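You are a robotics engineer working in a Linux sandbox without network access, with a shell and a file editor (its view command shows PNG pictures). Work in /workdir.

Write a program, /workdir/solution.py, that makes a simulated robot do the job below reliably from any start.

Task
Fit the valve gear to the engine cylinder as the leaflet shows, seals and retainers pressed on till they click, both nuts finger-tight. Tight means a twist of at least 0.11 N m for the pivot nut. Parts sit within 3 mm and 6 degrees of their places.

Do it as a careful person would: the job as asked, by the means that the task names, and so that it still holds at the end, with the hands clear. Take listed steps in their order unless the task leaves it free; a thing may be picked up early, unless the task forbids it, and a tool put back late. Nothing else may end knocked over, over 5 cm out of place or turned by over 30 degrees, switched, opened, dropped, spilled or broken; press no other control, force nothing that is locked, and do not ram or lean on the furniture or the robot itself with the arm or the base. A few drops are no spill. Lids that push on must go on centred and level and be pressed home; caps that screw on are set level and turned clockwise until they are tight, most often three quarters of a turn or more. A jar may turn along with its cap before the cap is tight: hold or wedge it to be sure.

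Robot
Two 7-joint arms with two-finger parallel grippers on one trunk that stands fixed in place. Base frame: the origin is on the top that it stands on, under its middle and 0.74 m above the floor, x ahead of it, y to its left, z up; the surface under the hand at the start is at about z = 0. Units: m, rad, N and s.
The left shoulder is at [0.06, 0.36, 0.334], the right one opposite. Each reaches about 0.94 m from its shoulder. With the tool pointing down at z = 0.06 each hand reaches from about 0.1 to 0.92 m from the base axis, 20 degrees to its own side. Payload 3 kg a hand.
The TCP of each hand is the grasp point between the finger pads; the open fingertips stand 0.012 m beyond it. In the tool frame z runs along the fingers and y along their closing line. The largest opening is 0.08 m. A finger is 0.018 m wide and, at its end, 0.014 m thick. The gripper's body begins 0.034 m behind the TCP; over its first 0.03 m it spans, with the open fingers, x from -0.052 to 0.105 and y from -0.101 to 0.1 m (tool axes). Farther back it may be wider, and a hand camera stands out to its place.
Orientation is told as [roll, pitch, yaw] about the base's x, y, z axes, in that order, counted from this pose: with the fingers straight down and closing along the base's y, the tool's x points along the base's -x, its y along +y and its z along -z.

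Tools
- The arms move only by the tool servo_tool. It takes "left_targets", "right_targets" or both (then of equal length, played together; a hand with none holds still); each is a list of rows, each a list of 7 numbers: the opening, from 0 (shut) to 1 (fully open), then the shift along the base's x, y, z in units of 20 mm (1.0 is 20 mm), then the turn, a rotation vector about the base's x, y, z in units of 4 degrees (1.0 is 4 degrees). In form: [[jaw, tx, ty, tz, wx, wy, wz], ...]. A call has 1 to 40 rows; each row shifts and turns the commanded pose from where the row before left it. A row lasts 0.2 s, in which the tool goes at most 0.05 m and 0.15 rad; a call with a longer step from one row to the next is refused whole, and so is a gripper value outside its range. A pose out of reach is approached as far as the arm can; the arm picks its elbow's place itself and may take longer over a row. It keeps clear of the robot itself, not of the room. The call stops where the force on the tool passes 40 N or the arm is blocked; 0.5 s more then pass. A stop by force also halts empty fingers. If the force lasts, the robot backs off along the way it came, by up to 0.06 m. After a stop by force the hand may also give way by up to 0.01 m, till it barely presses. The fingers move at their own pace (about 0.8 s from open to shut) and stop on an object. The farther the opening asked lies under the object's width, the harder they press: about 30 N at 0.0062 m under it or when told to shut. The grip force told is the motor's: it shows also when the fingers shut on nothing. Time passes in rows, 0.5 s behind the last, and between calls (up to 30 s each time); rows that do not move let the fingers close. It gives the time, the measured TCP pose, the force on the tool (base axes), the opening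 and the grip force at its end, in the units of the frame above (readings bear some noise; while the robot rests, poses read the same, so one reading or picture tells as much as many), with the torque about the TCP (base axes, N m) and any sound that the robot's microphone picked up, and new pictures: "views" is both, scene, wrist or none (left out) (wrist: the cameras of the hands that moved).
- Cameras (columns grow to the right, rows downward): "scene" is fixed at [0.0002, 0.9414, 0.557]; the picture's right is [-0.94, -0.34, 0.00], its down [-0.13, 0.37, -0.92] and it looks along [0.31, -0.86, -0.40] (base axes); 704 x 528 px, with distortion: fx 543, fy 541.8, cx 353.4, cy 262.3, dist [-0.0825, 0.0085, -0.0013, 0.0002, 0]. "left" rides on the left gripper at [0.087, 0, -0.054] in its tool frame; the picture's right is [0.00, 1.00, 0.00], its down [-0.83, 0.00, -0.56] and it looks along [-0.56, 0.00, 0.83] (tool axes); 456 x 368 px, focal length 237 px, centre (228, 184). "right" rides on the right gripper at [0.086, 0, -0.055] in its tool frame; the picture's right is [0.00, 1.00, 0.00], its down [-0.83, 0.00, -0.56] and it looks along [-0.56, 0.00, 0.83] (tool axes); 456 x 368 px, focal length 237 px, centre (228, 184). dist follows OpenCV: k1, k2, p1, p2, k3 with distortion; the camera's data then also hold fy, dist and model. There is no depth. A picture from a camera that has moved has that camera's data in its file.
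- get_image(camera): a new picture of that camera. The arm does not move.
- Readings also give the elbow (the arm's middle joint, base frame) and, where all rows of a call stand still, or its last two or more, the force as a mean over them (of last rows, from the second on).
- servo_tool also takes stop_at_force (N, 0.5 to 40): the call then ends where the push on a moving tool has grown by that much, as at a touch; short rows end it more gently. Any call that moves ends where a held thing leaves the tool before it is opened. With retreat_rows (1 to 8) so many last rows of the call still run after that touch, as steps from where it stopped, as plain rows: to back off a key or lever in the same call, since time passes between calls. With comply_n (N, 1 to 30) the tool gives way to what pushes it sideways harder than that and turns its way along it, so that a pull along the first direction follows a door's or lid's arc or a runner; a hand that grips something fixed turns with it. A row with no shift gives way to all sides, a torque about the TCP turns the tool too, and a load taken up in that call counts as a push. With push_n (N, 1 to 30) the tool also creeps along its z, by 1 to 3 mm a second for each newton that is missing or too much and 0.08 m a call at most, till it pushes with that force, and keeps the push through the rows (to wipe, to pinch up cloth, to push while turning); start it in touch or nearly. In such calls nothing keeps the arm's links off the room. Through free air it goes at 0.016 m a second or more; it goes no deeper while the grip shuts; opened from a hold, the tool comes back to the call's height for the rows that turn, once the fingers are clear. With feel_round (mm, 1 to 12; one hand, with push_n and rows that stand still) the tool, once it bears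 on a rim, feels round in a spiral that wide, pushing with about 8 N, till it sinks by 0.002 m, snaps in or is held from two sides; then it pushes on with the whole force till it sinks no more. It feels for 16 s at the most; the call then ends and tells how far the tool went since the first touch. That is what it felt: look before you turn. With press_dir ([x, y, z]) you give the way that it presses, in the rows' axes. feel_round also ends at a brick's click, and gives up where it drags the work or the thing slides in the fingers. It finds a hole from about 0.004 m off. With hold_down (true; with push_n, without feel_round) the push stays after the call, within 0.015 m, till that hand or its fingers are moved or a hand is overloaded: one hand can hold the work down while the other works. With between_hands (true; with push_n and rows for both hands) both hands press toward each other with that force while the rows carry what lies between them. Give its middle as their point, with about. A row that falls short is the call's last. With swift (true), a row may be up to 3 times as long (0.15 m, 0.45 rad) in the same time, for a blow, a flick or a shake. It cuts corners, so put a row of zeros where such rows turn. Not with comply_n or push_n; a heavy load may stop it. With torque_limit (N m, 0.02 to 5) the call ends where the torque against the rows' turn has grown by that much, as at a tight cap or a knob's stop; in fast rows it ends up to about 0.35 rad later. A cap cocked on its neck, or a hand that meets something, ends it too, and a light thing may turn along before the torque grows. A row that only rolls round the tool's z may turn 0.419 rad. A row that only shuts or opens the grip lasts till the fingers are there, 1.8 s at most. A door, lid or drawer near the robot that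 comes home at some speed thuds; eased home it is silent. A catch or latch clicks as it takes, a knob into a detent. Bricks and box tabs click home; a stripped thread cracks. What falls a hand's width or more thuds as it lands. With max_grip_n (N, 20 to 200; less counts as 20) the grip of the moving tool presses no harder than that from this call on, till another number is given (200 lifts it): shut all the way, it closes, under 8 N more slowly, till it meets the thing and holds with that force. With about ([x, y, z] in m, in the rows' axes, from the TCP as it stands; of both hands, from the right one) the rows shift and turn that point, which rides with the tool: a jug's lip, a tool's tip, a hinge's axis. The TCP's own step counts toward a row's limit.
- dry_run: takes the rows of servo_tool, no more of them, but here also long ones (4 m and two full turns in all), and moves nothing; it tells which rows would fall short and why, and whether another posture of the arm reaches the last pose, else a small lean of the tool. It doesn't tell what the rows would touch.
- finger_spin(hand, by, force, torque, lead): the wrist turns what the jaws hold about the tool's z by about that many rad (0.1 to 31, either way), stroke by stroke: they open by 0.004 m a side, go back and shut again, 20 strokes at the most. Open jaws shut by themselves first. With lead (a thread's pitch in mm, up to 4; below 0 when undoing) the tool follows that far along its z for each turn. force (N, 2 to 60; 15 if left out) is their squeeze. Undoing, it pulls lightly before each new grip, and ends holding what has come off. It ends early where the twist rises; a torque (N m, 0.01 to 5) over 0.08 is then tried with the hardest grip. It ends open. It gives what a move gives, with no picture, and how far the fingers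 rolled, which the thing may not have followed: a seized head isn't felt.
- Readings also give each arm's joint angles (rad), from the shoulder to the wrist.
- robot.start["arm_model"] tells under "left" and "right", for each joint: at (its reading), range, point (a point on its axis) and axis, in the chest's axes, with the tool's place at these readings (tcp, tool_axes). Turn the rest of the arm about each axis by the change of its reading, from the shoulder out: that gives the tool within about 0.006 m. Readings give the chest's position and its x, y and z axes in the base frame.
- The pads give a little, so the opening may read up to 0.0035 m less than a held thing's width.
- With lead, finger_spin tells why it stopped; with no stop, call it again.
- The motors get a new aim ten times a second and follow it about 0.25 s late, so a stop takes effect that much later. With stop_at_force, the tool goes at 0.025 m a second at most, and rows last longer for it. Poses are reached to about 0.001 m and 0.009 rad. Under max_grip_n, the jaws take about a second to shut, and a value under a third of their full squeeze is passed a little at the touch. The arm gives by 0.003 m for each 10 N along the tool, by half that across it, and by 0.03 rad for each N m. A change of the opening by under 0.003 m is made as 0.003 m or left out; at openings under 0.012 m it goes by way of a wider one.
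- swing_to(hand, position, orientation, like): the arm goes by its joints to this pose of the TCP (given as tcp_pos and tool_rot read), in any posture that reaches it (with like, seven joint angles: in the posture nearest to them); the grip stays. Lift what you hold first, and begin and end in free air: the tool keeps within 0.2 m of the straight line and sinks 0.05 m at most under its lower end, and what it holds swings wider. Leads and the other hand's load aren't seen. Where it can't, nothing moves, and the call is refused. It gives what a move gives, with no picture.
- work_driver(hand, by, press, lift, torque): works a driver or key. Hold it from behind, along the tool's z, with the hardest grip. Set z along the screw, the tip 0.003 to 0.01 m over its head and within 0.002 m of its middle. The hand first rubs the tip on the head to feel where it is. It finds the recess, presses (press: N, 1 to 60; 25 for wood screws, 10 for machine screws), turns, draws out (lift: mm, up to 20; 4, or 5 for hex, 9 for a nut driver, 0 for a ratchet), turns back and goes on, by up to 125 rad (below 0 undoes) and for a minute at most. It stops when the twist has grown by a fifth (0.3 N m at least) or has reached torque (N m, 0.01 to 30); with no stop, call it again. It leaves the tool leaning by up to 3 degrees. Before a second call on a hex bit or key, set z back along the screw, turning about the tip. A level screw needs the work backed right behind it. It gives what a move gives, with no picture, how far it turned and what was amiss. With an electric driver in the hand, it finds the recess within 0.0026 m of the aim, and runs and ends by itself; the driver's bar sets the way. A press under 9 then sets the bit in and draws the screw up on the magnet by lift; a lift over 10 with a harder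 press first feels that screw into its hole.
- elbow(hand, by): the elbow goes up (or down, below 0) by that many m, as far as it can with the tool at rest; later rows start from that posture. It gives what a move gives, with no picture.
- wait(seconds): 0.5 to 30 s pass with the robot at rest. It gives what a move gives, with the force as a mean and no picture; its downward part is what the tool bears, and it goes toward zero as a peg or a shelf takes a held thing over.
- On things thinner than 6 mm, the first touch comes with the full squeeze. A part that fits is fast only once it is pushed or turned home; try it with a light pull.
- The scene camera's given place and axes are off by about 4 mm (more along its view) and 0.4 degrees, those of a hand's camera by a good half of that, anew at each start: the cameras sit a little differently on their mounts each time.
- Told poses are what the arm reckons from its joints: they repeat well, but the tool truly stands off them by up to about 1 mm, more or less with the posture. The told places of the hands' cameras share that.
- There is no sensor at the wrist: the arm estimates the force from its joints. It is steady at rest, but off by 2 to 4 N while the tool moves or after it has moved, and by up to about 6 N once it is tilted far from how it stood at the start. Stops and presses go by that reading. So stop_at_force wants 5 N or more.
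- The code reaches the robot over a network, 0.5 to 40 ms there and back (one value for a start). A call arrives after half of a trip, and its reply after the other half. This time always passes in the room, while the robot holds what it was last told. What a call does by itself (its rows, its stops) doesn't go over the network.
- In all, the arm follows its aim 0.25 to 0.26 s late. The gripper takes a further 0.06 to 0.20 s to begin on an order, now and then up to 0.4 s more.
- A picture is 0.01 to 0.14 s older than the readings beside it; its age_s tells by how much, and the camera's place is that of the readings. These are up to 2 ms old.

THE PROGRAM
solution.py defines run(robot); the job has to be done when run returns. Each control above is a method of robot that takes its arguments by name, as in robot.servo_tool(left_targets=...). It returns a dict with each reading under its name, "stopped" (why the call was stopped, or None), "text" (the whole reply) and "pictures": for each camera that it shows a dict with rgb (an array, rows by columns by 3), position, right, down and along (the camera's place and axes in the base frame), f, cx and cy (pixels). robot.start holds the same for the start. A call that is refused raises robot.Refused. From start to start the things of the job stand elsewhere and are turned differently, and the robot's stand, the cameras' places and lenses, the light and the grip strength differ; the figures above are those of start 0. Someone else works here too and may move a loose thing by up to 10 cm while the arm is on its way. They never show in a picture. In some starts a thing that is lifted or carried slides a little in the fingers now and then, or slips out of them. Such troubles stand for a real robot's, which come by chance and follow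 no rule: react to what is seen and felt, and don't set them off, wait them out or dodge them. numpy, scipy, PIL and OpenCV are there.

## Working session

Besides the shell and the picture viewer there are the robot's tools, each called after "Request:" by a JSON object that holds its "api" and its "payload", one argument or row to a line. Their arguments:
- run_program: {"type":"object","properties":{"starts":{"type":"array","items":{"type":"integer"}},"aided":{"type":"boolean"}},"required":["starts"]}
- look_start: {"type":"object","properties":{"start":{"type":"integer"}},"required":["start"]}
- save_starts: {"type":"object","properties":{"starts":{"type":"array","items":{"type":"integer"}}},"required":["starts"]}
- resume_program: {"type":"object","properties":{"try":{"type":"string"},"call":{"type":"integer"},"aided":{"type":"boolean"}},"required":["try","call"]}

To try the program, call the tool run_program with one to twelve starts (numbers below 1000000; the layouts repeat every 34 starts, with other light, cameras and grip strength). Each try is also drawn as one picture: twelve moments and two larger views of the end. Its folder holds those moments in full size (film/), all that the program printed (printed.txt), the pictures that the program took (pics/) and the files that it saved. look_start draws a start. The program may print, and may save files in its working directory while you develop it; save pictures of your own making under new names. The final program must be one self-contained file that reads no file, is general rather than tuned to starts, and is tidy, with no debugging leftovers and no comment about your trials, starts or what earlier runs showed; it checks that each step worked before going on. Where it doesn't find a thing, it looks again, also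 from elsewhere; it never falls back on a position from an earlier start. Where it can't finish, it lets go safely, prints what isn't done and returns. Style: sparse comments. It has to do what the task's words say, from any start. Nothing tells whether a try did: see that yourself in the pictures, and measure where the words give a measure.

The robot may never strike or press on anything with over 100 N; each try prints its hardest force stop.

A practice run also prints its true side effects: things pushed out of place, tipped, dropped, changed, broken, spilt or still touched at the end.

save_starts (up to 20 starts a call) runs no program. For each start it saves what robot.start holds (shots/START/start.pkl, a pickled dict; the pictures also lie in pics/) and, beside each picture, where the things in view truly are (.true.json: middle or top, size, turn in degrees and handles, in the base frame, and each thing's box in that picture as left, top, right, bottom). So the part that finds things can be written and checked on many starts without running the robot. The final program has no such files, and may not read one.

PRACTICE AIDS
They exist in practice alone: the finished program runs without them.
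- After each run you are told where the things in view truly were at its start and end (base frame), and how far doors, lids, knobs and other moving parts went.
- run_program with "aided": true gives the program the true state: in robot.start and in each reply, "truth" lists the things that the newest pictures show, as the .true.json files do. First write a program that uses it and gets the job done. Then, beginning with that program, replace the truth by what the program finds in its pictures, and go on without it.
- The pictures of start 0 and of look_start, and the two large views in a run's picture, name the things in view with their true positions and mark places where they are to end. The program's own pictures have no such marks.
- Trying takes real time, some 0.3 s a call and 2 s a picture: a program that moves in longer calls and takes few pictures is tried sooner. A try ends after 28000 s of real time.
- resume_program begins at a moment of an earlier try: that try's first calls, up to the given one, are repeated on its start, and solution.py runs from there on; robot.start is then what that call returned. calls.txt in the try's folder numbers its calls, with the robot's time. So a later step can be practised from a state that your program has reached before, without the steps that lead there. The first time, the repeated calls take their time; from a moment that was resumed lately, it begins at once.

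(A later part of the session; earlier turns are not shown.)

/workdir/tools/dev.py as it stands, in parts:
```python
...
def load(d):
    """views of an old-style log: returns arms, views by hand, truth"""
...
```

```bash
cd /workdir && cat tools/mk.sh tools/aid.py tools/rec.py tools/body.py tools/dev.py tools/last.sh; ls runs; ls /tmp/*.py
```

```text
cd /workdir; cat src/*.py tools/aid.py tools/rec.py ${1:-/tmp/body.py} > solution.py; python3 -c "import ast;ast.parse(open('solution.py').read())"


NAMES={"valve stem seal":SEAL,"valve spring":SPRING,"spring retainer":RETAINER,"push rod":ROD,"rocker arm":ROCKER,"pivot nut":NUT}
def truth_thing(t):
    k=NAMES[t['name']]; yaw=np.radians(t['yaw']+(90 if k is ROCKER else 0))
    return Thing(k,Pose.flat(*t['centre'][:2],.006 if k is ROD else 0,yaw))
def truth_bench(T):
    T=list({(t['name'],*t['centre']):t for t in T}.values())
    rods=[t['centre'] for t in T if t['name']=='push rod']
    if len(rods)<2: return None
    b=Bench(); r=np.mean(rods,0)
    b.engine=Pose((r[0]-.08,r[1]+.2,0)); b.holder=Pose((r[0],r[1],0))
    for t in T:
        if t['name'] in NAMES: b.loose.append(truth_thing(t))
        if t['name']=='leaflet' and abs(t['centre'][1]-b.engine.p[1])<.45: b.leaflet=Pose.flat(*t['centre'][:2],0,np.radians(t['yaw']+90))@Pose((-.094,0,0))
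    return b


import pickle
class Recorder:
    def __init__(s, robot):
        s._r = robot; s.start = robot.start; s.Refused = robot.Refused; s.log = []; s.truth = robot.start.get('truth')
    def __getattr__(s, name):
        def call(**k):
            o = getattr(s._r, name)(**k); s.log.append((name, k, o))
            odd=[l[:130] for l in o['text'].split('\n') if not l.startswith(('t:','left_','right_','chest','left joints','right joints','stopped: None','taken','every row','fingers rolled','strokes','heard: snap')) and not any(w in l for w in('as much as was asked','since the first touch','it sank and bears','twist at the wrist'))]
            if odd: say('   !!',len(s.log)-1,name,odd)
            if o.get('truth'): s.truth = o['truth']
            return o
        return call
    def save(s): pickle.dump((s.start, s.log), open('rec.pkl', 'wb'))
np.set_printoptions(precision=2, suppress=True, linewidth=170)
_f = open('log.txt', 'w')
def say(*a): print(' '.join(str(x) for x in a).replace('np.float64','').replace('np.float32','').replace('array',''), file=_f, flush=True)


def rollof(t): return int(round(np.degrees(np.arctan2(t.pose.R[2,1],t.pose.R[2,2]))))
def _off(job,th):
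    T=[t for t in (job.arms[0].robot.truth or []) if NAMES.get(t['name']) is th.kind]
    if not T: return ''
    t=min(T,key=lambda t:norm(t['centre']-th.middle)); return 'T%s/%d'%(np.round((th.middle-t['centre'])*1000).astype(int).tolist(),t['tilt'])
Scout.off=_off
_run=run
def run(robot):
    robot=Recorder(robot)
    try: _run(robot)
    except Exception:
        import traceback; say(traceback.format_exc()); print('CRASH')
    finally: robot.save()
import glob,pickle,json,os,sys
import numpy as np
src=''.join(open(f).read() for f in sorted(glob.glob('/workdir/src/*.py')))
exec(compile(src,'src','exec'),globals())
np.set_printoptions(precision=2,suppress=True,linewidth=170)
class FakeArm:
    def __init__(s,start,h):
        s.name=h; s.opening=.08; s.fix=Pose()
        tool=Pose(start[h+'_tcp_pos'],Rotation.from_euler('xyz',start[h+'_tool_rot']).as_matrix()@FINGERS_DOWN)
        s.mount=tool.inverse()@camera_pose(start['pictures'][h])
def load(d):
    """views of an old-style log: returns arms, views by hand, truth"""
    n=int(d.rstrip('/').split('start')[-1]); st=pickle.load(open(f'/workdir/shots/{n}/start.pkl','rb'))
    arms={h:FakeArm(st,h) for h in('left','right')}; V={'left':[],'right':[]}; T={}
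    for name,k,o in pickle.load(open(d+'/log.pkl','rb')):
        for h in arms:
            if h+'_grip_width' in o: arms[h].opening=o[h+'_grip_width']
        for h,p in o.get('pictures',{}).items():
            if h in V: V[h].append(View(p,arms[h])); V[h][-1].truth=o.get('truth')
        for t in o.get('truth',[]): T[(t['name'],*t['centre'])]=t
    return arms,V,list(T.values())
def engine_truth(T):
    r=np.mean([t['centre'] for t in T if t['name']=='push rod'],0); return np.array([r[0]-.08,r[1]+.2,0])
def draw(view,items,centre=None,half=90,sc=4,gam=1):
    """items: (shape, pose in camera)"""
    c=view.pixels(items[0][1](centre if centre is not None else [0,0,0])).astype(int)
    x0,y0=np.clip(c-half,0,view.size-2*half)
    im=(255*(view.rgb[y0:y0+2*half,x0:x0+2*half,::-1]/255)**gam).astype(np.uint8)
    im=cv2.resize(im,None,fx=sc,fy=sc,interpolation=cv2.INTER_CUBIC)
    for sh,pl in items:
        rows=sh.edges(pl.inverse().p); px=view.pixels(pl(rows[:,:3])); ok=view.sees(px)
        for p,o in zip((px-[x0,y0]+.5)*sc-.5,ok): cv2.circle(im,tuple(np.int32(p*8)),8,(0,255,0) if o else (255,0,255),-1,cv2.LINE_AA,3)
    return im
def sheet(ims,cols,fn='/workdir/v/a.png'):
    ims=list(ims)
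    while len(ims)%cols: ims.append(np.zeros_like(ims[0]))
    cv2.imwrite(fn,np.vstack([np.hstack(ims[i:i+cols]) for i in range(0,len(ims),cols)]))
DATA=sorted(glob.glob('/workdir/runs/008_*')+glob.glob('/workdir/runs/009_*'))
exec(open('/workdir/tools/aid.py').read())
class FakeRobot:
    def __init__(s,n): s.start=pickle.load(open(f'/workdir/shots/{n}/start.pkl','rb')) if isinstance(n,int) else n
def shot_truth(n): return [t for f in glob.glob(f'/workdir/shots/{n}/**/*.true.json',recursive=True) for t in (lambda j:j if isinstance(j,list) else j.get('things',j))(json.load(open(f)))]
def replay(d):
    """views of a Recorder log, with the arms' states"""
    st,log=pickle.load(open(d+'/rec.pkl','rb')); rb=FakeRobot(st); arms={h:Arm(rb,h) for h in('left','right')}; V=[]; T=st.get('truth')
    for i,(n,k,o) in enumerate(log):
        for h,a in arms.items():
            if h+'_tcp_pos' in o: a.read(o)
        for h,p in o.get('pictures',{}).items():
            if h in arms:
                v=View(p,arms[h]); v.truth=o.get('truth'); v.state={h:(a.pose,a.joints) for h,a in arms.items()}; v.i=i; V.append(v)
    return arms,V,log
def survey_set(d):
    """(views that look at the bench from afar, truth list, engine place) for either log format"""
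    if os.path.exists(d+'/log.pkl'):
        arms,V,T=load(d); return V['left']+V['right'],T,engine_truth(T)
    arms,V,log=replay(d); T=list({(t['name'],*t['centre']):t for v in V if v.i<53 for t in v.truth}.values())
    return [v for v in V if v.i<53],T,engine_truth(list({round(t['centre'][1],2):t for t in T if t['name']=='push rod'}.values()))
SETS=DATA+sorted(glob.glob('/workdir/runs/020_*'))
def start_views(d):
    st=pickle.load(open(d+'/rec.pkl','rb'))[0] if os.path.exists(d+'/rec.pkl') else FakeRobot(int(d.split('start')[-1])).start
    return [View(st['pictures'][h],FakeArm(st,h)) for h in('left','right')]
def bench_of(T,E):
    b=Bench(); b.engine=Pose(E); b.holder=Pose(E+(.08,-.2,0))
    lf=[t for t in T if t['name']=='leaflet' and abs(t['centre'][1]-E[1])<.45][0]; b.leaflet=Pose.flat(*lf['centre'][:2],0,np.radians(lf['yaw']+90))@Pose((-.094,0,0))
    return b
def calibrated(d):
    V,T,E=survey_set(d); b=bench_of(T,E); bodies=[Arm(FakeRobot(0),h).body for h in('left','right')]
    for h in('left','right'):
        C=[v for v in V if v.arm.name==h and v.camera.p[2]<.315 and norm((v.tool.p-E)[:2])<.08]
        if len(C)>2: C[0].arm.fix=calibrate(Pose(E),C)[0]
    for v in V:
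        v.paints
        for p in b.fixtures()+[x.stand for x in bodies]: v.cover(p)
    return V,T,b
def rollof(t): return int(round(np.degrees(np.arctan2(t.pose.R[2,1],t.pose.R[2,2]))))
ls -d /workdir/runs/* | tail -${1:-1} | head -1
002_start1
004_start0
005_start0
006_start0
007_start0
008_start1
008_start4
009_start0
009_start12
009_start16
009_start17
009_start18
009_start2
009_start25
009_start31
009_start6
009_start8
010_start0
011_start0
012_start0
013_start0
014_start2
015_start2
016_start2
017_start2
018_start1
018_start12
018_start17
018_start3
018_start6
018_start7
019_start17
020_start34
020_start55
021_start16
022_start16
023_start16
024_start35
024_start41
/tmp/body.py
/tmp/drop.py
/tmp/probe.py
/tmp/s1.py
/tmp/s10.py
/tmp/s11.py
/tmp/s12.py
/tmp/s2.py
/tmp/s3.py
/tmp/s4.py
/tmp/s5.py
/tmp/s6.py
/tmp/s7.py
/tmp/s8.py
/tmp/s9.py
/tmp/show.py
/tmp/t.py
```

```bash
cd /workdir && sed -i "s/'twist at the wrist'))/'twist at the wrist','stops so far'))/" tools/rec.py && grep -v 'stops so far' runs/024_start35/log.txt | cut -c1-220 | head -150; ls runs/024_start35; ls -la --time-style=full-iso runs/024_start35 runs/024_start41 | head -40
```

```text
calib left [ 1.56 -2.75 -2.33] [-2.25  0.04 -0.82] [-1.52  1.55  2.18] 1.7217011370744384 [0.79 0.82 0.83 0.85 0.86]
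  rod [0.   0.   0.   0.49]
  rod [0.   0.   0.78 0.87]
survey 8 [('sea', 0.96, 'T[-6, 93, -1]/0'), ('sea', 0.9, 'T[0, 0, -1]/0'), ('roc', 0.88, 'T[0, 1, 0]/0'), ('roc', 0.85, 'T[1, 1, 0]/0'), ('spr', 0.68, 'T[-1, -1, -1]/0'), ('spr', 0.67, 'T[-1, -3, -1]/0'), ('nut', 0.77, '
calib right [ 1.11 -0.4   0.52] [-4.69  1.22 -2.09] [-1.34  0.75 -1.  ] -1.4677495381136703 [0.5  0.62 0.61 0.61 0.59]
  rod [0.   0.   0.   0.49]
  rod [0.   0.71 0.74 0.82]
survey 16 [('sea', 0.96, 'T[0, 0, -1]/0'), ('sea', 0.91, 'T[0, 0, -1]/0'), ('roc', 0.87, 'T[0, 1, 0]/0'), ('roc', 0.86, 'T[1, 1, 0]/0'), ('spr', 0.67, 'T[1, 1, -1]/0'), ('spr', 0.65, 'T[-1, -1, -1]/0'), ('nut', 0.69, 'T[
  lies 0 [(0, 1.29), (90, 0.95), (180, 0.74)] T[0, 1, 0]/0
seal -21 right True [-82.54 193.28   5.69] 0 lean 0.00
  see [-1.75  0.06 -0.13] [0.79] 0.72 T[-2, 1, 0]/0
  see [ 0.12  0.07 -0.21] [0.8  0.68] 0.78 T[-1, 1, 0]/0
  see [ 0.31 -0.1  -0.54] [0.78 0.66 0.53] 0.8 T[-1, 1, -1]/0
  grip 0.0139 0.0146 [-0.3   0.08  0.39]
  load [(([-0.2 ,  0.42, -0.02]), (-0.0), (0.21)), (([-1.1 ,  0.34, -1.7 ]), (-1.2), (0.33))] T[0, 0, 0]/9
  engine [ 0.11 -0.19  0.36] [0.59 0.6 ]
  load [(([ 0.22, -0.02,  0.03]), (-1.2), (0.44)), (([ 0.03, -0.03,  0.2 ]), (-0.8), (0.43))] T[0, 0, -1]/9
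  in -6.6  
  down 30.8 stopped in row 3 (right hand):
  home 1.8 stopped in row 6 (right hand): 
  pressed [0.27 0.63 0.94] snap
  on post seal -21 0.49 [-0.21 -0.28 -0.81] -0.0 T[-1, 1, -2]/0
  on post seal 21 0.46 [-0.13 -0.13 -1.22] 0.0 T[-1, 43, -3]/0
  other None True
  lies 0 [(0, 1.34), (90, 0.86), (-180, 0.69)] T[0, 1, -1]/0
seal 21 right True [-76.8  100.63   5.27] 0 lean 0.00
  see [-1.02 -0.18 -0.06] [0.51] 0.66 T[-1, 1, -1]/0
  see [ 0.12  0.07 -0.16] [0.55 0.6 ] 0.76 T[-1, 1, -1]/0
  see [ 0.19  0.04 -0.27] [0.51 0.61 0.54] 0.84 T[-1, 1, -1]/0
  grip 0.0137 0.0145 [-0.39  0.45  0.82]
  load [(([0.06, 0.02, 0.  ]), (0.0), (0.14)), (([-1.5 , -0.07, -2.46]), (0.2), (0.49))] T[0, 0, -1]/6
  engine [ 0.01 -0.19  0.36] [0.68 0.65]
  load [(([-0.22, -0.06, -0.02]), (0.2), (0.39)), (([-0.55, -0.01,  0.16]), (-0.4), (0.44))] T[1, 0, -1]/5
  in -38.7 stopped in row 2 (right hand): 
  down 1.3 stopped in row 2 (right hand):
  home 1.3 stopped in row 14 (right hand) 
  pressed [0.11 0.73 0.93] snap
  on post seal 21 0.41 [-0.08  0.06 -0.47] 0.0 T[-1, 1, -2]/0
  on post seal -21 1.14 [ 0.05 -0.1   0.09] -0.0 T[-1, 1, -1]/0
  other 1 True
  lies 0 [(0, 1.63), (90, 0.93)] T[0, 1, -1]/0
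spring -21 right True [ 84.35 137.61  16.26] 0 lean 0.00
  see [-1.22  0.22 -0.25] [0.76] 0.86 T[-1, 1, -1]/0
  see [ 0.16 -0.01 -0.28] [0.77 0.69] 0.79 T[-1, 1, -1]/0
  see [ 0.18  0.01 -0.24] [0.76 0.68 0.39] 0.64 T[-1, 1, -1]/0
  grip 0.0232 0.0232 [-0.34 -0.01  0.61]
  load [(([ 0.1,  0.6, -0. ]), (0.0), (0.4)), (([ 0.78,  0.43, -1.36]), (-3.5), (0.45))] T[0, 1, -1]/0
  engine [-0.02 -0.07  0.13] [0.58 0.63]
  load [(([-0.49,  0.17, -0.05]), (0.0), (0.57)), (([-0.52,  0.19, -0.58]), (-3.1), (0.63))] T[0, 1, -1]/0
  in -7.4  
  down 6.7 
  home -0.4 stopped in row 11 (right hand) 
  on post spring -21 1.12 [-0.09 -0.15 -0.94] 0.0 T[0, 1, -2]/0
  on post spring 21 0.28 [-0.04  0.07 -0.17] 0.0 T[0, 43, -1]/0
  other None True
  lies 0 [(0, 1.57), (90, 1.06)] T[1, 0, -1]/0
spring 21 right False [-210.14  150.92   16.07] 0 lean -0.29
  see [-1.74  0.04 -0.12] [0.69] 0.72 T[-1, 0, -1]/0
  see [-0.01  0.06 -0.22] [0.67 0.28] 0.56 T[-1, 0, -1]/0
  see [-0.08  0.12 -0.21] [0.67 0.31 0.  ] 0.0 T[-1, 0, -1]/0
  grip 0.0234 0.0233 [-0.42  0.18  0.04]
  load [(([-0.08,  0.06, -0.01]), (-16.5), (0.22)), (([-0.23,  0.06, -0.03]), (-16.1), (0.27))] T[-1, 0, -1]/0
  staged [380.44 280.32  16.71] 0 T[-1, 1, 0]/0
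  lies 0 [(90, 0.07), (0, 0.07)] T[-1, 2, -5]/0
  lies 2 [(0, 1.46), (90, 0.73)] T[-1, 1, -1]/0
spring 21 right True [ 38.96 199.83  15.86] 0 lean 0.00
  see [-0.59  0.07 -0.15] [0.64] 0.82 T[-2, 1, -1]/0
  see [ 1.26 -0.15 -0.04] [0.6  0.62] 0.73 T[-1, 1, -1]/0
  see [ 0.04 -0.04  0.06] [0.6  0.61 0.51] 0.64 T[-1, 1, -1]/0
  grip 0.0232 0.0234 [-0.69 -0.21 -0.04]
  load [(([ 0.05,  0.55, -0.  ]), (-0.0), (0.38)), (([-0.53,  0.27,  1.38]), (-1.2), (0.37))] T[-1, 1, -1]/1
  engine [-0.21 -0.14  0.19] [0.6  0.61]
  load [(([-0.48,  0.23, -0.04]), (0.0), (0.5)), (([-0.22,  0.22, -0.32]), (1.3), (0.54))] T[0, 1, -1]/0
  in -6.5  
  down 6.2 
  home 0.2 stopped in row 10 (right hand) 
  on post spring 21 1.02 [-0.11 -0.17 -1.83] 0.0 T[0, 1, -3]/0
  on post spring -21 1.21 [-0.25 -0.76  0.13] 0.0 T[0, 1, -1]/0
  other 1 True
  lies 0 [(0, 1.59), (180, 1.28), (90, 0.86)] T[0, 1, 0]/0
retainer -21 right True [-103.7   248.49    4.44] 0 lean 0.00
  see [-1.32  0.51 -0.04] [0.78] 0.8 T[-1, 1, 0]/0
  see [-0.15  0.06 -0.43] [0.77 0.81] 0.8 T[-1, 1, -1]/0
  see [-0.28  0.26 -0.68] [0.78 0.84 0.44] 0.5 T[-2, 2, -2]/0
  grip 0.0239 0.025 [-0.45  0.15  0.9 ]
  load [(([1.19, 0.47, 0.1 ]), (0.1), (0.65)), (([0.6 , 0.5 , 0.46]), (1.4), (0.67))] T[-1, 1, -2]/0
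  engine [ 0.04 -0.16  0.18] [0.54 0.5 ]
  load [(([0.08, 0.14, 0.  ]), (0.1), (0.63)), (([-0.3 ,  0.15,  0.14]), (1.3), (0.65))] T[0, 1, -1]/0
  in -15.1 stopped in row 2 (right hand): 
  down 1.4 stopped in row 2 (right hand):
  home 1.3 stopped in row 14 (right hand) 
  pressed [0.05 0.2  0.91] snap
  on post retainer -21 0.82 [-0.44  0.02  0.66] -0.0 T[-1, 1, 0]/0
  on post retainer 21 0.5 [-0.26 -0.07 -1.5 ] -0.0 T[-1, 43, -2]/0
  other None True
  lies 0 [(0, 1.36), (-180, 1.02), (90, 0.81)] T[-162, 87, -135]/0
retainer 21 right True [-136.81   66.02    4.24] 0 lean 0.00
  see [-1.26  0.02 -0.13] [0.75] 0.17 T[-1, 0, -1]/0
  see [-0.05 -0.02  0.04] [0.75 0.81] 0.29 T[-1, 0, -1]/0
  see [-0.2   0.04  0.24] [0.73 0.81 0.66] 0.71 T[-2, 0, 0]/0
  grip 0.0239 0.025 [-0.27 -0.07 -0.2 ]
  load [(([ 0.19,  0.44, -0.01]), (0.1), (0.62)), (([ 0.2 ,  0.51, -0.09]), (0.9), (0.57))] T[-2, 1, 0]/0
  engine [-0.15 -0.12  0.23] [0.56 0.54]
  load [(([-0.03,  0.19,  0.02]), (0.1), (0.61)), (([-0.91,  0.21,  0.65]), (0.8), (0.66))] T[-1, 1, 0]/0
  in -14.2 stopped in row 2 (right hand): 
  down 2.3 stopped in row 2 (right hand):
  home -3.7 stopped in row 18 (right hand) snap
  on post retainer 21 0.8 [-0.69  0.09  1.19] 0.0 T[-1, 1, 0]/0
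  on post retainer -21 0.82 [-0.64  0.12  1.2 ] -0.0 T[-1, 1, 0]/0
  other None True
push rod -21 right True [  79.78 -175.99   70.07] 0 lean 0.00
  see [-1.4   0.18 -0.06] [0.34] 0.23 T[-1, 0, -1]/0
  see [-0.06  0.4  -0.07] [0.28 0.3 ] 0.26 T[-1, 1, -1]/0
  see [ 0.13 -0.01 -0.15] [0.28 0.3  0.33] 0.35 T[-1, 1, -1]/0
  grip 0.0051 0.006 [0.06 0.22 0.4 ]
  load [(([0.37, 0.65, 0.06]), (-31.5), (0.36)), (([-2.15,  0.64,  0.2 ]), (-31.5), (0.39))] T[-1, 1, -1]/0
  engine [-0.17  0.03  0.17] [0.51 0.5 ]
  load [(([-0.01,  0.08,  0.02]), (-31.5), (0.54)), (([-2.6 ,  0.  , -0.28]), (-31.5), (0.6))] T[-1, 1, -1]/0
  in -7.6  
  down 6.7 
  home 0.0 stopped in row 11 (right hand) 
  on post push rod -21 0.94 [0.06 0.13 1.17] -0.0 T[-1, 1, 0]/0
  on post push rod 21 0.59 [ 0.06 -0.18 30.06] 0.0 T[0, 43, 29]/0
  other None True
push rod 21 right True [  79.87 -224.34   70.02] 0 lean 0.00
  see [-1.6   0.82 -0.03] [0.35] 0.16 T[-1, 1, -1]/0
  see [-0.01  0.18 -0.02] [0.36 0.48] 0.27 T[-1, 1, -1]/0
  see [ 0.2  -0.05 -0.36] [0.35 0.47 0.48] 0.3 T[-1, 1, -1]/0
  grip 0.0051 0.006 [-0.24 -0.25  0.79]
  load [(([0.14, 0.55, 0.03]), (-31.5), (0.46)), (([-8.34,  0.57, -1.24]), (-31.5), (0.54))] T[-1, 2, -1]/0
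  engine [-0.02 -0.15  0.18] [0.56 0.57]
  load [(([0.12, 0.15, 0.01]), (-31.5), (0.58)), (([-1.21,  0.2 , -1.4 ]), (-31.5), (0.67))] T[-1, 1, -1]/0
  in -6.4  
  down 4.8 
  home -0.0 stopped in row 9 (right hand): 
  on post push rod 21 0.98 [0.12 0.04 0.39] -0.0 T[-1, 1, -1]/0
  on post push rod -21 1.04 [-0.02  0.17  0.87] -0.0 T[-1, 1, 0]/0
  other 1 True
  lies 0 [(0, 1.61), (180, 1.33), (-90, 1.02), (90, 1.0)] T[0, 0, 1]/0
rocker arm -21 right True [ 141.8  -129.66    7.36] 0 lean 0.00
  see [-0.95  0.25 -0.06] [0.61] 0.91 T[-1, 0, 1]/0
  see [ 0.06  0.06 -0.38] [0.59 0.57] 0.89 T[-1, 0, 0]/0
  see [-0.02  0.2  -0.48] [0.58 0.58 0.76] 0.91 T[-1, 0, 0]/0
  grip 0.0173 0.0181 [-0.32  0.4  -0.04]
  load [(([0.79, 0.49, 0.12]), (-0.0), (0.62)), (([0.57, 0.49, 0.51]), (0.4), (0.63))] T[0, -1, 0]/0
  engine [-0.18 -0.03  0.07] [0.65 0.54]
  load [(([0.24, 0.24, 0.03]), (-0.0), (0.42)), (([ 0.04,  0.29, -0.13]), (-0.6), (0.46))] T[1, -1, -1]/0
  in -7.5  
  down 16.3 stopped in row 3 (right hand):
  home 16.0 stopped in row 4 (right hand): 
calls.txt
film
film.png
log.txt
pics
printed.txt
rec.pkl
solution.py
runs/024_start35:
total 68388
drwxr-xr-x  4 agent agent     4096 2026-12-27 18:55:43.741344864 +0000 .
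drwxr-xr-x 41 agent agent     4096 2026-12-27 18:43:47.541310625 +0000 ..
-rw-r--r--  1 agent agent    11048 1970-01-01 00:00:00.000000000 +0000 calls.txt
drwxr-xr-x  2 agent agent     4096 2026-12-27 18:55:43.697344862 +0000 film
-rw-r--r--  1 agent agent  1540443 1970-01-01 00:00:00.000000000 +0000 film.png
-rw-r--r--  1 agent agent    29515 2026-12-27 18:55:15.661343521 +0000 log.txt
drwxr-xr-x  2 agent agent    12288 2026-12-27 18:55:12.989755175 +0000 pics
-rw-r--r--  1 agent agent        0 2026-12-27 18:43:47.689508170 +0000 printed.txt
-rw-r--r--  1 agent agent 68318880 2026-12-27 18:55:15.697343523 +0000 rec.pkl
-rw-r--r--  1 agent agent    87148 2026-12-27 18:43:47.395599792 +0000 solution.py

runs/024_start41:
total 112616
drwxr-xr-x  4 agent agent      4096 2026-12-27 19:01:12.381360575 +0000 .
drwxr-xr-x 41 agent agent      4096 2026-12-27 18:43:47.541310625 +0000 ..
-rw-r--r--  1 agent agent     18869 1970-01-01 00:00:00.000000000 +0000 calls.txt
drwxr-xr-x  2 agent agent      4096 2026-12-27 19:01:12.321360572 +0000 film
-rw-r--r--  1 agent agent   1557790 1970-01-01 00:00:00.000000000 +0000 film.png
-rw-r--r--  1 agent agent     18260 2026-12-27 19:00:32.049358647 +0000 log.txt
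drwxr-xr-x  2 agent agent     20480 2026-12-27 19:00:31.688391623 +0000 pics
-rw-r--r--  1 agent agent         0 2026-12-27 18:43:47.844836461 +0000 printed.txt
-rw-r--r--  1 agent agent 113589182 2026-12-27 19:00:34.053358742 +0000 rec.pkl
-rw-r--r--  1 agent agent     87148 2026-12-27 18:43:47.546637967 +0000 solution.py
```

```bash
cd /workdir && grep -v 'stops so far' runs/024_start35/log.txt | cut -c1-180 | sed -n '150,$p' | grep -v '  see\|  lies'; echo ------; grep -v 'stops so far' runs/024_start41/log.txt | grep -v '  see\|  load\|  engine\|  other\|  rod' | cut -c1-170; du -sh runs; df -h /workdir | tail -1
```

```text
  home 16.0 stopped in row 4 (right hand): 
  on post rocker arm -21 1.41 [-0.22  0.21 -0.52] 3.2 T[0, 1, -1]/4
  on post rocker arm 21 0.21 [-0.05 -0.26  4.48] -1.3 T[0, 43, 4]/4
  other None True
rocker arm 21 right True [-174.88  -24.39    6.91] 0 lean 0.00
  grip 0.0173 0.0181 [-0.15  0.34  0.29]
  load [(([0.26, 0.57, 0.02]), (-0.0), (0.6)), (([ 0.69,  0.58, -0.25]), (-0.3), (0.6))] T[0, -1, 0]/0
  engine [-0.09 -0.23  0.29] [0.57 0.66]
  load [(([-0.04,  0.03,  0.06]), (-0.1), (0.6)), (([-0.48,  0.04,  0.4 ]), (0.0), (0.6))] T[0, 1, 0]/1
  in -6.9  
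  down 5.4 
  home -0.1 stopped in row 9 (right hand): 
  on post rocker arm 21 1.4 [-0.37 -0.04 -0.19] -0.2 T[0, 1, -1]/1
  on post rocker arm -21 1.31 [-0.61  0.75  0.78] 2.5 T[0, 2, 0]/4
  other 1 True
nut -21 right True [  48.43 -332.64    8.03] 0 lean 0.00
  grip 0.0154 0.0158 [-0.37 -0.5   0.77]
  load [(([-0.34,  0.41, -0.04]), (0.0), (0.39)), (([ 0.24,  0.56, -0.75]), (-2.1), (0.55))] T[0, 1, 0]/0
  engine [-0.1  -0.02  0.3 ] [0.8  0.79]
  load [(([-0.07,  0.11, -0.01]), (-2.1), (0.63)), (([-0.05,  0.11, -0.04]), (-2.0), (0.63))] T[0, 1, -1]/2
  in -5.1 stopped in row 10 (right hand) 
  spun 16.4 0.178 
  spun 35.3 0.1727 
  spun 36.7 0.172 the twist at the wrist rose to the torqu
  on post nut -21 0.62 [-0.59 -0.26  1.13] -20.6 T[-1, 1, 0]/0
  on post nut 21 0.34 [-0.1  -0.02  4.55] 0.6 T[-1, 43, 4]/0
  other None True
nut 21 right True [ -17.03 -215.11    7.77] 0 lean 0.00
  grip 0.0154 0.0158 [-0.24 -0.27  0.31]
  load [(([-0.31,  0.38, -0.04]), (0.0), (0.36)), (([ 0.38,  0.58, -0.77]), (-2.1), (0.48))] T[0, 1, 0]/0
  engine [-0.24 -0.29  0.25] [0.74 0.79]
  load [(([-0.28,  0.29, -0.04]), (0.0), (0.48)), (([ 0.29,  0.23, -0.54]), (-2.2), (0.61))] T[-1, 0, -1]/0
  in -5.0 stopped in row 10 (right hand) 
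  spun 19.5 0.1776 
  spun 35.1 0.1733 
  spun 37.4 0.1723 the twist at the wrist rose to the torqu
  on post nut 21 0.83 [-0.04  0.03 -0.06] -30.9 T[-1, 1, -1]/0
  on post nut -21 0.82 [-0.02 -0.17  0.07] -22.3 T[-1, 1, -1]/0
  other None True
------
calib left [-0.53 -1.35  1.33] [-2.63 -0.2   2.02] [-0.33 -0.15 -0.62] -6.341693869272752 [0.79 0.83 0.87 0.79 0.84]
survey 8 [('sea', 0.98, 'T[1, 0, -1]/0'), ('sea', 0.92, 'T[0, 0, -1]/0'), ('roc', 0.92, 'T[-1, 0, 0]/0'), ('roc', 0.87, 'T[1, 0, 0]/0'), ('spr', 0.71, 'T[0, 0, -1]/0'), (
calib right [-2.29  0.79 -1.32] [-0.76  4.97  1.9 ] [-0.04 -0.7  -0.19] 2.235651615796188 [0.68 0.68 0.74 0.69 0.66]
survey 16 [('sea', 0.98, 'T[1, 0, -1]/0'), ('sea', 0.95, 'T[0, 0, -1]/0'), ('roc', 0.9, 'T[-1, 0, 0]/0'), ('roc', 0.74, 'T[1, 0, 0]/0'), ('spr', 0.68, 'T[0, 0, -1]/0'), (
  lies 0 [(0, 1.27), (90, 0.91), (-180, 0.7)] T[0, -1, 0]/0
seal -21 left True [107.83 255.52   5.71] 0 lean 0.00
TROUBLE the seal is no longer there [0.45 0.39 0.05] 
survey 6 [('sea', 0.98, 'T[1, 1, -1]/0'), ('sea', 0.95, 'T[0, 0, -1]/0'), ('roc', 0.93, 'T[-1, 0, 0]/0'), ('roc', 0.88, 'T[1, 0, 0]/0'), ('spr', 0.67, 'T[2, -1, -1]/0'), 
survey 14 [('sea', 0.97, 'T[1, 1, -1]/0'), ('sea', 0.95, 'T[0, 0, -1]/0'), ('roc', 0.89, 'T[-1, 0, 0]/0'), ('roc', 0.73, 'T[1, 0, 0]/0'), ('spr', 0.66, 'T[0, 0, -1]/0'), 
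  lies 0 [(0, 1.25), (90, 0.87), (180, 0.76)] T[0, 0, 0]/0
seal -21 left True [153.27 234.5    5.86] 0 lean 0.00
  grip 0.014 0.0146 [ 0.35 -0.23 -0.52]
  in -7.1  
  down 5.7 
  home 0.2 stopped in row 17 (left hand): snap
  on post seal -21 0.46 [ 0.13 -0.03  5.82] 0.0 T[0, 0, 5]/0
  on post seal 21 0.43 [-0.74 -0.44 -4.65] -0.0 T[-1, 42, -5]/0
  lies 0 [(0, 1.16), (90, 0.85), (180, 0.68)] T[0, 0, 0]/0
seal 21 right True [-129.68   55.93    5.78] 0 lean 0.00
  grip 0.0137 0.0145 [-0.09  0.31  0.52]
  in -39.0 stopped in row 2 (right hand): 
  down 1.0 stopped in row 2 (right hand):
  home -0.4 stopped in row 16 (right hand) snap
  on post seal 21 0.53 [-0.17  0.19 -0.7 ] -0.0 T[-1, 0, -2]/0
  on post seal -21 1.32 [ 0.05 -0.07  0.02] 0.0 T[0, 0, -1]/0
  lies 0 [(0, 1.32), (90, 0.96)] T[-1, 1, 0]/0
spring -21 right False [-28.34 -92.86  16.66] 0 lean -0.55
  grip 0.0232 0.0233 [0.44 0.01 0.79]
   !! 188 servo_tool ['stopped in row 7 (right hand): the held thing left the tool; the commanded pose is now the measured one']
TROUBLE a part slipped out of the fingers [0.31 0.03 0.11] stopped in row 7 (right hand): the held thing left the tool;
survey 6 [('roc', 0.93, 'T[-1, 0, 0]/0'), ('roc', 0.88, 'T[1, 0, 0]/0'), ('spr', 0.66, 'T[3, 1, 5]/90'), ('spr', 0.61, 'T[-1, 1, -1]/0'), ('nut', 0.81, 'T[0, 0, -1]/0'), 
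survey 14 [('roc', 0.89, 'T[-1, 0, 0]/0'), ('roc', 0.73, 'T[1, 0, 0]/0'), ('spr', 0.67, 'T[-1, 1, -1]/0'), ('spr', 0.66, 'T[1, 1, 5]/90'), ('nut', 0.84, 'T[0, 0, -1]/0'),
  lies 0 [(0, 1.52), (90, 0.88)] T[1, 0, -1]/0
spring -21 right True [-151.2     1.82   16.44] 0 lean 0.00
  grip 0.0227 0.0234 [ 0.61 -0.51  0.72]
  in -7.0  
  down 10.7 stopped in row 9 (right hand):
  home 10.7 stopped in row 4 (right hand): 
  on post spring -21 1.28 [-0.3  -0.99 -1.84] 0.0 T[0, 0, -3]/0
  on post spring 21 0.34 [-0.3   0.08 -0.98] 0.0 T[0, 43, -2]/0
  lies 0 [(90, 1.33), (0, 0.95)] T[-1, 1, 0]/90
spring 21 right False [-11.45 -97.11  11.79] 90 lean -0.55
  grip 0.0328 0.0317 [ 1.07  0.06 -0.91]
  staged [278.59 -48.97  11.55] 90 T[3, -1, 0]/90
  lies 0 [(90, 0.07), (0, 0.07)] T[4, 0, 0]/90
  lies 2 [(90, 1.29), (0, 0.88)] T[-1, 0, 0]/90
spring 21 right False [ -64.53 -179.14   11.66] 90 lean -0.52
  grip 0.023 0.0234 [ 0.52  0.01 -0.36]
  staged [198.71 -28.47  16.35] 0 T[-3, 1, -1]/180
  lies 0 [(90, 0.1), (0, 0.08)] T[-4, 1, -5]/180
  lies 2 [(0, 1.6), (90, 0.81)] T[0, 0, -1]/180
spring 21 right True [-137.77 -159.51   16.63] 0 lean 0.00
  grip 0.0232 0.0234 [0.42 0.48 0.03]
  in -7.1  
  down 5.6 
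  home 0.3 stopped in row 11 (right hand) 
  on post spring 21 1.27 [ 0.27 -0.44 -0.22] -0.0 T[0, 0, -1]/180
  on post spring -21 1.32 [-0.28 -1.39 -0.55] 0.0 T[0, 0, -1]/0
  lies 0 [(0, 1.44), (180, 1.03), (90, 0.8)] T[0, 0, 0]/0
retainer -21 right True [100.25 106.53   4.72] 0 lean 0.00
  grip 0.0241 0.025 [ 0.05 -0.47 -0.34]
  in -7.3  
  down 5.9 
  home 2.4 stopped in row 18 (right hand) 
  pressed [0.12 1.08 0.6 ] snap
  on post retainer -21 0.77 [-0.06 -0.24  0.03] -0.0 T[0, 0, 0]/0
  on post retainer 21 0.36 [-0.09 -0.18 -1.17] 0.0 T[0, 42, -2]/0
  lies 0 [(0, 1.47), (180, 1.11), (90, 0.84)] T[-1, 1, -1]/0
retainer 21 right True [ 82.07 205.93   4.57] 0 lean 0.00
  grip 0.0241 0.025 [ 0.43 -0.55  0.01]
  in -14.7 stopped in row 2 (right hand): 
  down 1.8 stopped in row 2 (right hand):
  home 1.7 stopped in row 15 (right hand) 
  pressed [0.08 0.78 0.33] snap
  on post retainer 21 0.8 [-0.22 -0.06  0.33] -0.0 T[-1, 0, 0]/0
  on post retainer -21 0.85 [-0.27  0.03  0.38] -0.0 T[-1, 0, 0]/0
push rod -21 right True [  79.41 -174.99   70.99] 0 lean 0.00
  grip 0.0053 0.006 [-0.76 -4.42 -0.43]
  in -6.9  
  down 6.6 
  home 0.6 stopped in row 10 (right hand) 
  on post push rod -21 1.02 [ 0.19 -0.17 -0.78] -0.0 T[1, 0, -2]/0
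  on post push rod 21 0.52 [ 0.04 -0.01  0.39] -0.0 T[1, 42, 0]/0
push rod 21 right True [  78.68 -224.72   70.81] 0 lean 0.00
  grip 0.0053 0.006 [ 0.01 -0.06  0.33]
  in -6.2  
  down 5.0 
  home 0.2 stopped in row 9 (right hand): 
  on post push rod 21 1.16 [ 0.06  0.08 -0.16] -0.0 T[0, 0, -1]/0
  on post push rod -21 1.08 [-0.03 -0.39 -0.87] -0.0 T[1, -1, -2]/0
  lies 0 [(0, 1.58), (-180, 1.36), (90, 1.18), (-90, 1.16)] T[-2, 0, 0]/0
rocker arm -21 right False [ 119.61 -115.83    7.54] 0 lean 0.11
  grip 0.0174 0.0181 [ 0.34 -0.73  0.29]
   !! 520 swing_to ['heard: thud', 'stopped (right hand): the held thing left the tool; the commanded pose is now the measured one']
TROUBLE a part slipped out of the fingers [ 0.48 -0.18  0.23] stopped (right hand): the held thing left the tool; the comm
survey 6 [('roc', 0.92, 'T[0, 0, 0]/0'), ('roc', 0.89, 'T[-1, 2, 0]/0'), ('nut', 0.79, 'T[0, 1, -1]/0'), ('nut', 0.77, 'T[-1, -1, -1]/0')] 428
  lies 2 [(0, 1.61), (180, 1.25), (90, 0.98), (-90, 0.97)] T[0, -1, 1]/0
rocker arm -21 left True [ 135.97 -316.65    8.14] 0 lean 0.00
  grip 0.0174 0.0181 [-0.84 -0.74  0.5 ]
  in -7.0  
  down 6.5 
  home 0.1 stopped in row 10 (left hand): 
  on post rocker arm -21 1.36 [ 0.23 -0.67  0.33] -0.2 T[1, 1, -1]/2
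  on post rocker arm 21 0.26 [ 0.4  -0.19 11.35] 1.4 T[1, 43, 10]/2
  lies 0 [(0, 1.43), (-180, 1.36), (-90, 1.13), (90, 1.06)] T[-1, 1, 0]/0
  lies 2 [(0, 1.66), (180, 1.35), (-90, 0.98), (90, 0.96)] T[-1, 1, 0]/0
rocker arm 21 left True [ -80.5  -236.44    7.43] 0 lean 0.00
  grip 0.0174 0.0181 [-0.06  0.7  -0.11]
  in -6.5  
  down 5.9 
  home 0.2 stopped in row 9 (left hand):  
  on post rocker arm 21 1.4 [-0.12  0.46  0.26] -0.1 T[1, 1, -1]/2
  on post rocker arm -21 1.36 [-0.14 -0.24  0.  ] -0.6 T[0, 1, -1]/2
  lies 0 [(0, 1.16), (-180, 1.01), (90, 0.92)] T[1, 1, 0]/0
  lies 2 [(0, 1.49), (-180, 1.18), (90, 0.92)] T[0, 1, 0]/0
nut -21 right False [113.34  20.02   7.79] 0 lean 0.57
  grip 0.0171 0.0177 [ 0.42 -0.17 -0.13]
  staged [298.46 -69.1    7.25] 0 T[1, 0, -1]/0
  lies 0 [(90, 0.06), (0, 0.05), (-180, 0.04)] T[0, -1, 0]/0
  lies 2 [(0, 1.3), (-180, 1.03), (90, 0.84)] T[-1, 0, 0]/0
nut -21 right True [ -43.39 -199.91    7.87] 0 lean 0.00
  grip 0.0154 0.0158 [ 0.43 -0.12  0.31]
  in -5.3 stopped in row 11 (right hand) 
  spun 19.5 0.1795 
  spun 36.7 0.1768 the twist at the wrist rose to the torqu
  on post nut -21 0.85 [ 0.02 -0.75  1.07] -18.6 T[0, -1, 1]/0
  on post nut 21 0.28 [ 0.41 -0.22 -2.91] 0.9 T[0, 42, -3]/0
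  lies 0 [(0, 1.29), (180, 0.99), (90, 0.95)] T[-1, 0, 0]/0
nut 21 right True [ -26.47 -329.21    7.71] 0 lean 0.00
  grip 0.0154 0.0158 [ 0.09 -0.19 -0.28]
   !! 719 servo_tool ['stopped in row 7 (right hand): the held thing left the tool; the commanded pose is now the measured one']
TROUBLE a part slipped out of the fingers [ 0.31 -0.2   0.12] stopped in row 7 (right hand): the held thing left the tool;
survey 6 [('nut', 0.64, 'T[0, 0, -1]/180')] 472
  lies 0 [(0, 1.06), (-180, 0.9), (90, 0.83)] T[0, 0, 0]/180
  lies 2 [(180, 1.26), (0, 1.2), (90, 0.9)] T[0, 1, 0]/180
  lies 3 [(180, 1.16), (0, 1.14), (90, 0.81)] T[0, 1, 0]/180
nut 21 left False [ -15.72 -300.14    8.33] 180 lean 0.90
  grip 0.0174 0.0182 [ 0.53 -0.02  0.02]
  staged [ 337.82 -169.35    7.73] 90 T[0, 1, 0]/90
  lies 0 [(-1, 0.64), (180, 0.63), (90, 0.42)] T[-12, 2, 2]/90
  lies 2 [(90, 1.12), (0, 0.91), (180, 0.82)] T[0, 1, 0]/90
nut 21 left False [  -1.93 -300.09    8.2 ] 90 lean -0.06
  grip 0.0174 0.0182 [ 0.29  0.2  -1.05]
  staged [ 337.82 -169.35    7.73] 90 T[-3, 8, 0]/0
  lies 0 [(-1, 0.64), (180, 0.63), (90, 0.42)] T[-15, 9, 2]/0
  lies 2 [(0, 1.42), (180, 1.09), (90, 0.91)] T[0, 1, 0]/0
nut 21 left True [   1.24 -306.92    7.76] 0 lean 0.00
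  grip 0.0154 0.0158 [0.74 0.11 0.11]
  in -6.5 stopped in row 12 (left hand): 
  spun 19.5 0.1789 
  spun 36.1 0.177 
  spun 36.7 0.1767 the twist at the wrist rose to the torqu
  on post nut 21 1.25 [-0.83  0.6   0.91] -19.3 T[-1, 1, 1]/0
  on post nut -21 1.37 [-0.64  0.65  0.44] -17.0 T[-1, 1, 0]/0
1.3G	runs
/dev/vda        252G  2.9G   79G   4% /
```

```bash
cd /workdir && for d in runs/009_* runs/018_*; do echo $d $(stat -c %y $d/solution.py | cut -c12-19) $(stat -c %y $d | cut -c12-19); done; tail -3 runs/024_start35/calls.txt; ls runs/024_start35/pics | grep -c png; free -g | head -2; nproc
```

```text
runs/009_start0 16:20:07 16:20:40
runs/009_start12 16:20:24 16:20:57
runs/009_start16 16:20:23 16:20:46
runs/009_start17 16:20:37 16:21:12
runs/009_start18 16:20:08 16:20:41
runs/009_start2 16:20:20 16:20:53
runs/009_start25 16:20:08 16:20:33
runs/009_start31 16:20:08 16:20:41
runs/009_start6 16:20:23 16:20:57
runs/009_start8 16:20:34 16:21:07
runs/018_start1 17:34:16 17:44:12
runs/018_start12 17:34:31 17:37:12
runs/018_start17 17:34:16 17:34:26
runs/018_start3 17:34:13 17:45:35
runs/018_start6 17:34:15 17:38:31
runs/018_start7 17:34:32 17:43:32
501 901.0 s get_image
502 903.6 s swing_to
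503 906.2 s swing_to
131
               total        used        free      shared  buff/cache   available
Mem:               3           0           3           0           0           3
2
```

```bash
cd /workdir && cat > /tmp/f.py <<'E'
import pickle,sys,glob
import numpy as np
for d in sys.argv[1:]:
    st,log=pickle.load(open(d+'/rec.pkl','rb'))
    print(d); last={}
    for i,(n,k,o) in enumerate(log):
        for t in o.get('truth') or []:
            if t['name'] in('rocker arm',) and t['centre'][2]>.14 and t['centre'][2]<.16:
                key=round(t['centre'][1]/.042-.4)
                s=(np.round(t['centre'],4).tolist(),t['yaw'],t['tilt'])
                if last.get(key)!=s: print(i,n,key,s)
                last[key]=s
    T=[o['truth'] for n,k,o in log if o.get('truth')][-1]
    for t in T:
        if t['centre'][2]>.05: print('  ',t)
E
python3 /tmp/f.py runs/024_start35 | cut -c1-250;  python3 /tmp/f.py runs/024_start41 | grep -v name
```

```text
runs/024_start35
398 servo_tool 1 ([0.339, 0.059, 0.15], -87.0, 4)
431 servo_tool 2 ([0.339, 0.101, 0.156], -90.0, 1)
432 servo_tool 2 ([0.339, 0.101, 0.15], -90.0, 1)
463 finger_spin 1 ([0.339, 0.059, 0.15], -87.0, 3)
464 finger_spin 1 ([0.339, 0.059, 0.15], -87.0, 0)
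   {'name': 'valve spring', 'centre': [0.366, 0.059, 0.122], 'size': [0.024, 0.024, 0.033], 'yaw': 25.0, 'tilt': 0, 'foot_top_z': [0.105, 0.138]}
   {'name': 'push rod', 'centre': [0.315, 0.059, 0.085], 'size': [0.006, 0.006, 0.129], 'yaw': -90.0, 'tilt': 0, 'foot_top_z': [0.02, 0.149]}
   {'name': 'rocker arm', 'centre': [0.339, 0.059, 0.15], 'size': [0.018, 0.066, 0.015], 'yaw': -87.0, 'tilt': 0, 'foot_top_z': [0.143, 0.158]}
   {'name': 'valve spring', 'centre': [0.366, 0.101, 0.122], 'size': [0.024, 0.024, 0.033], 'yaw': -63.0, 'tilt': 0, 'foot_top_z': [0.105, 0.138]}
   {'name': 'push rod', 'centre': [0.316, 0.101, 0.085], 'size': [0.006, 0.006, 0.129], 'yaw': -90.0, 'tilt': 0, 'foot_top_z': [0.02, 0.149]}
   {'name': 'rocker arm', 'centre': [0.339, 0.101, 0.15], 'size': [0.018, 0.066, 0.015], 'yaw': -90.0, 'tilt': 1, 'foot_top_z': [0.142, 0.158]}
   {'name': 'valve stem seal', 'centre': [0.366, 0.059, 0.117], 'size': [0.015, 0.015, 0.011], 'yaw': 23.0, 'tilt': 0, 'foot_top_z': [0.111, 0.122]}
   {'name': 'spring retainer', 'centre': [0.366, 0.059, 0.139], 'size': [0.025, 0.025, 0.009], 'yaw': -178.0, 'tilt': 0, 'foot_top_z': [0.134, 0.143]}
   {'name': 'pivot nut', 'centre': [0.34, 0.059, 0.162], 'size': [0.016, 0.018, 0.016], 'yaw': 68.0, 'tilt': 0, 'foot_top_z': [0.154, 0.17]}
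   {'name': 'valve stem seal', 'centre': [0.366, 0.101, 0.117], 'size': [0.015, 0.015, 0.011], 'yaw': -165.0, 'tilt': 0, 'foot_top_z': [0.111, 0.122]}
   {'name': 'spring retainer', 'centre': [0.366, 0.101, 0.139], 'size': [0.025, 0.025, 0.009], 'yaw': -122.0, 'tilt': 0, 'foot_top_z': [0.134, 0.143]}
   {'name': 'pivot nut', 'centre': [0.34, 0.101, 0.162], 'size': [0.016, 0.018, 0.016], 'yaw': 115.0, 'tilt': 0, 'foot_top_z': [0.154, 0.17]}
   {'name': 'leaflet', 'centre': [0.624, -0.65, 0.133], 'size': [0.42, 0.193, 0.265], 'yaw': -90.0, 'tilt': 0, 'foot_top_z': [0.0, 0.265]}
runs/024_start41
575 servo_tool 2 ([0.339, 0.108, 0.157], -90.0, 0)
576 servo_tool 2 ([0.339, 0.108, 0.15], -90.0, 0)
577 servo_tool 2 ([0.339, 0.108, 0.151], -90.0, 2)
620 servo_tool 3 ([0.339, 0.151, 0.156], -90.0, 0)
621 servo_tool 3 ([0.339, 0.151, 0.15], -90.0, 0)
622 servo_tool 3 ([0.339, 0.151, 0.151], -90.0, 2)
698 finger_spin 2 ([0.339, 0.108, 0.15], -90.0, 0)
844 finger_spin 3 ([0.339, 0.151, 0.15], -90.0, 0)
```

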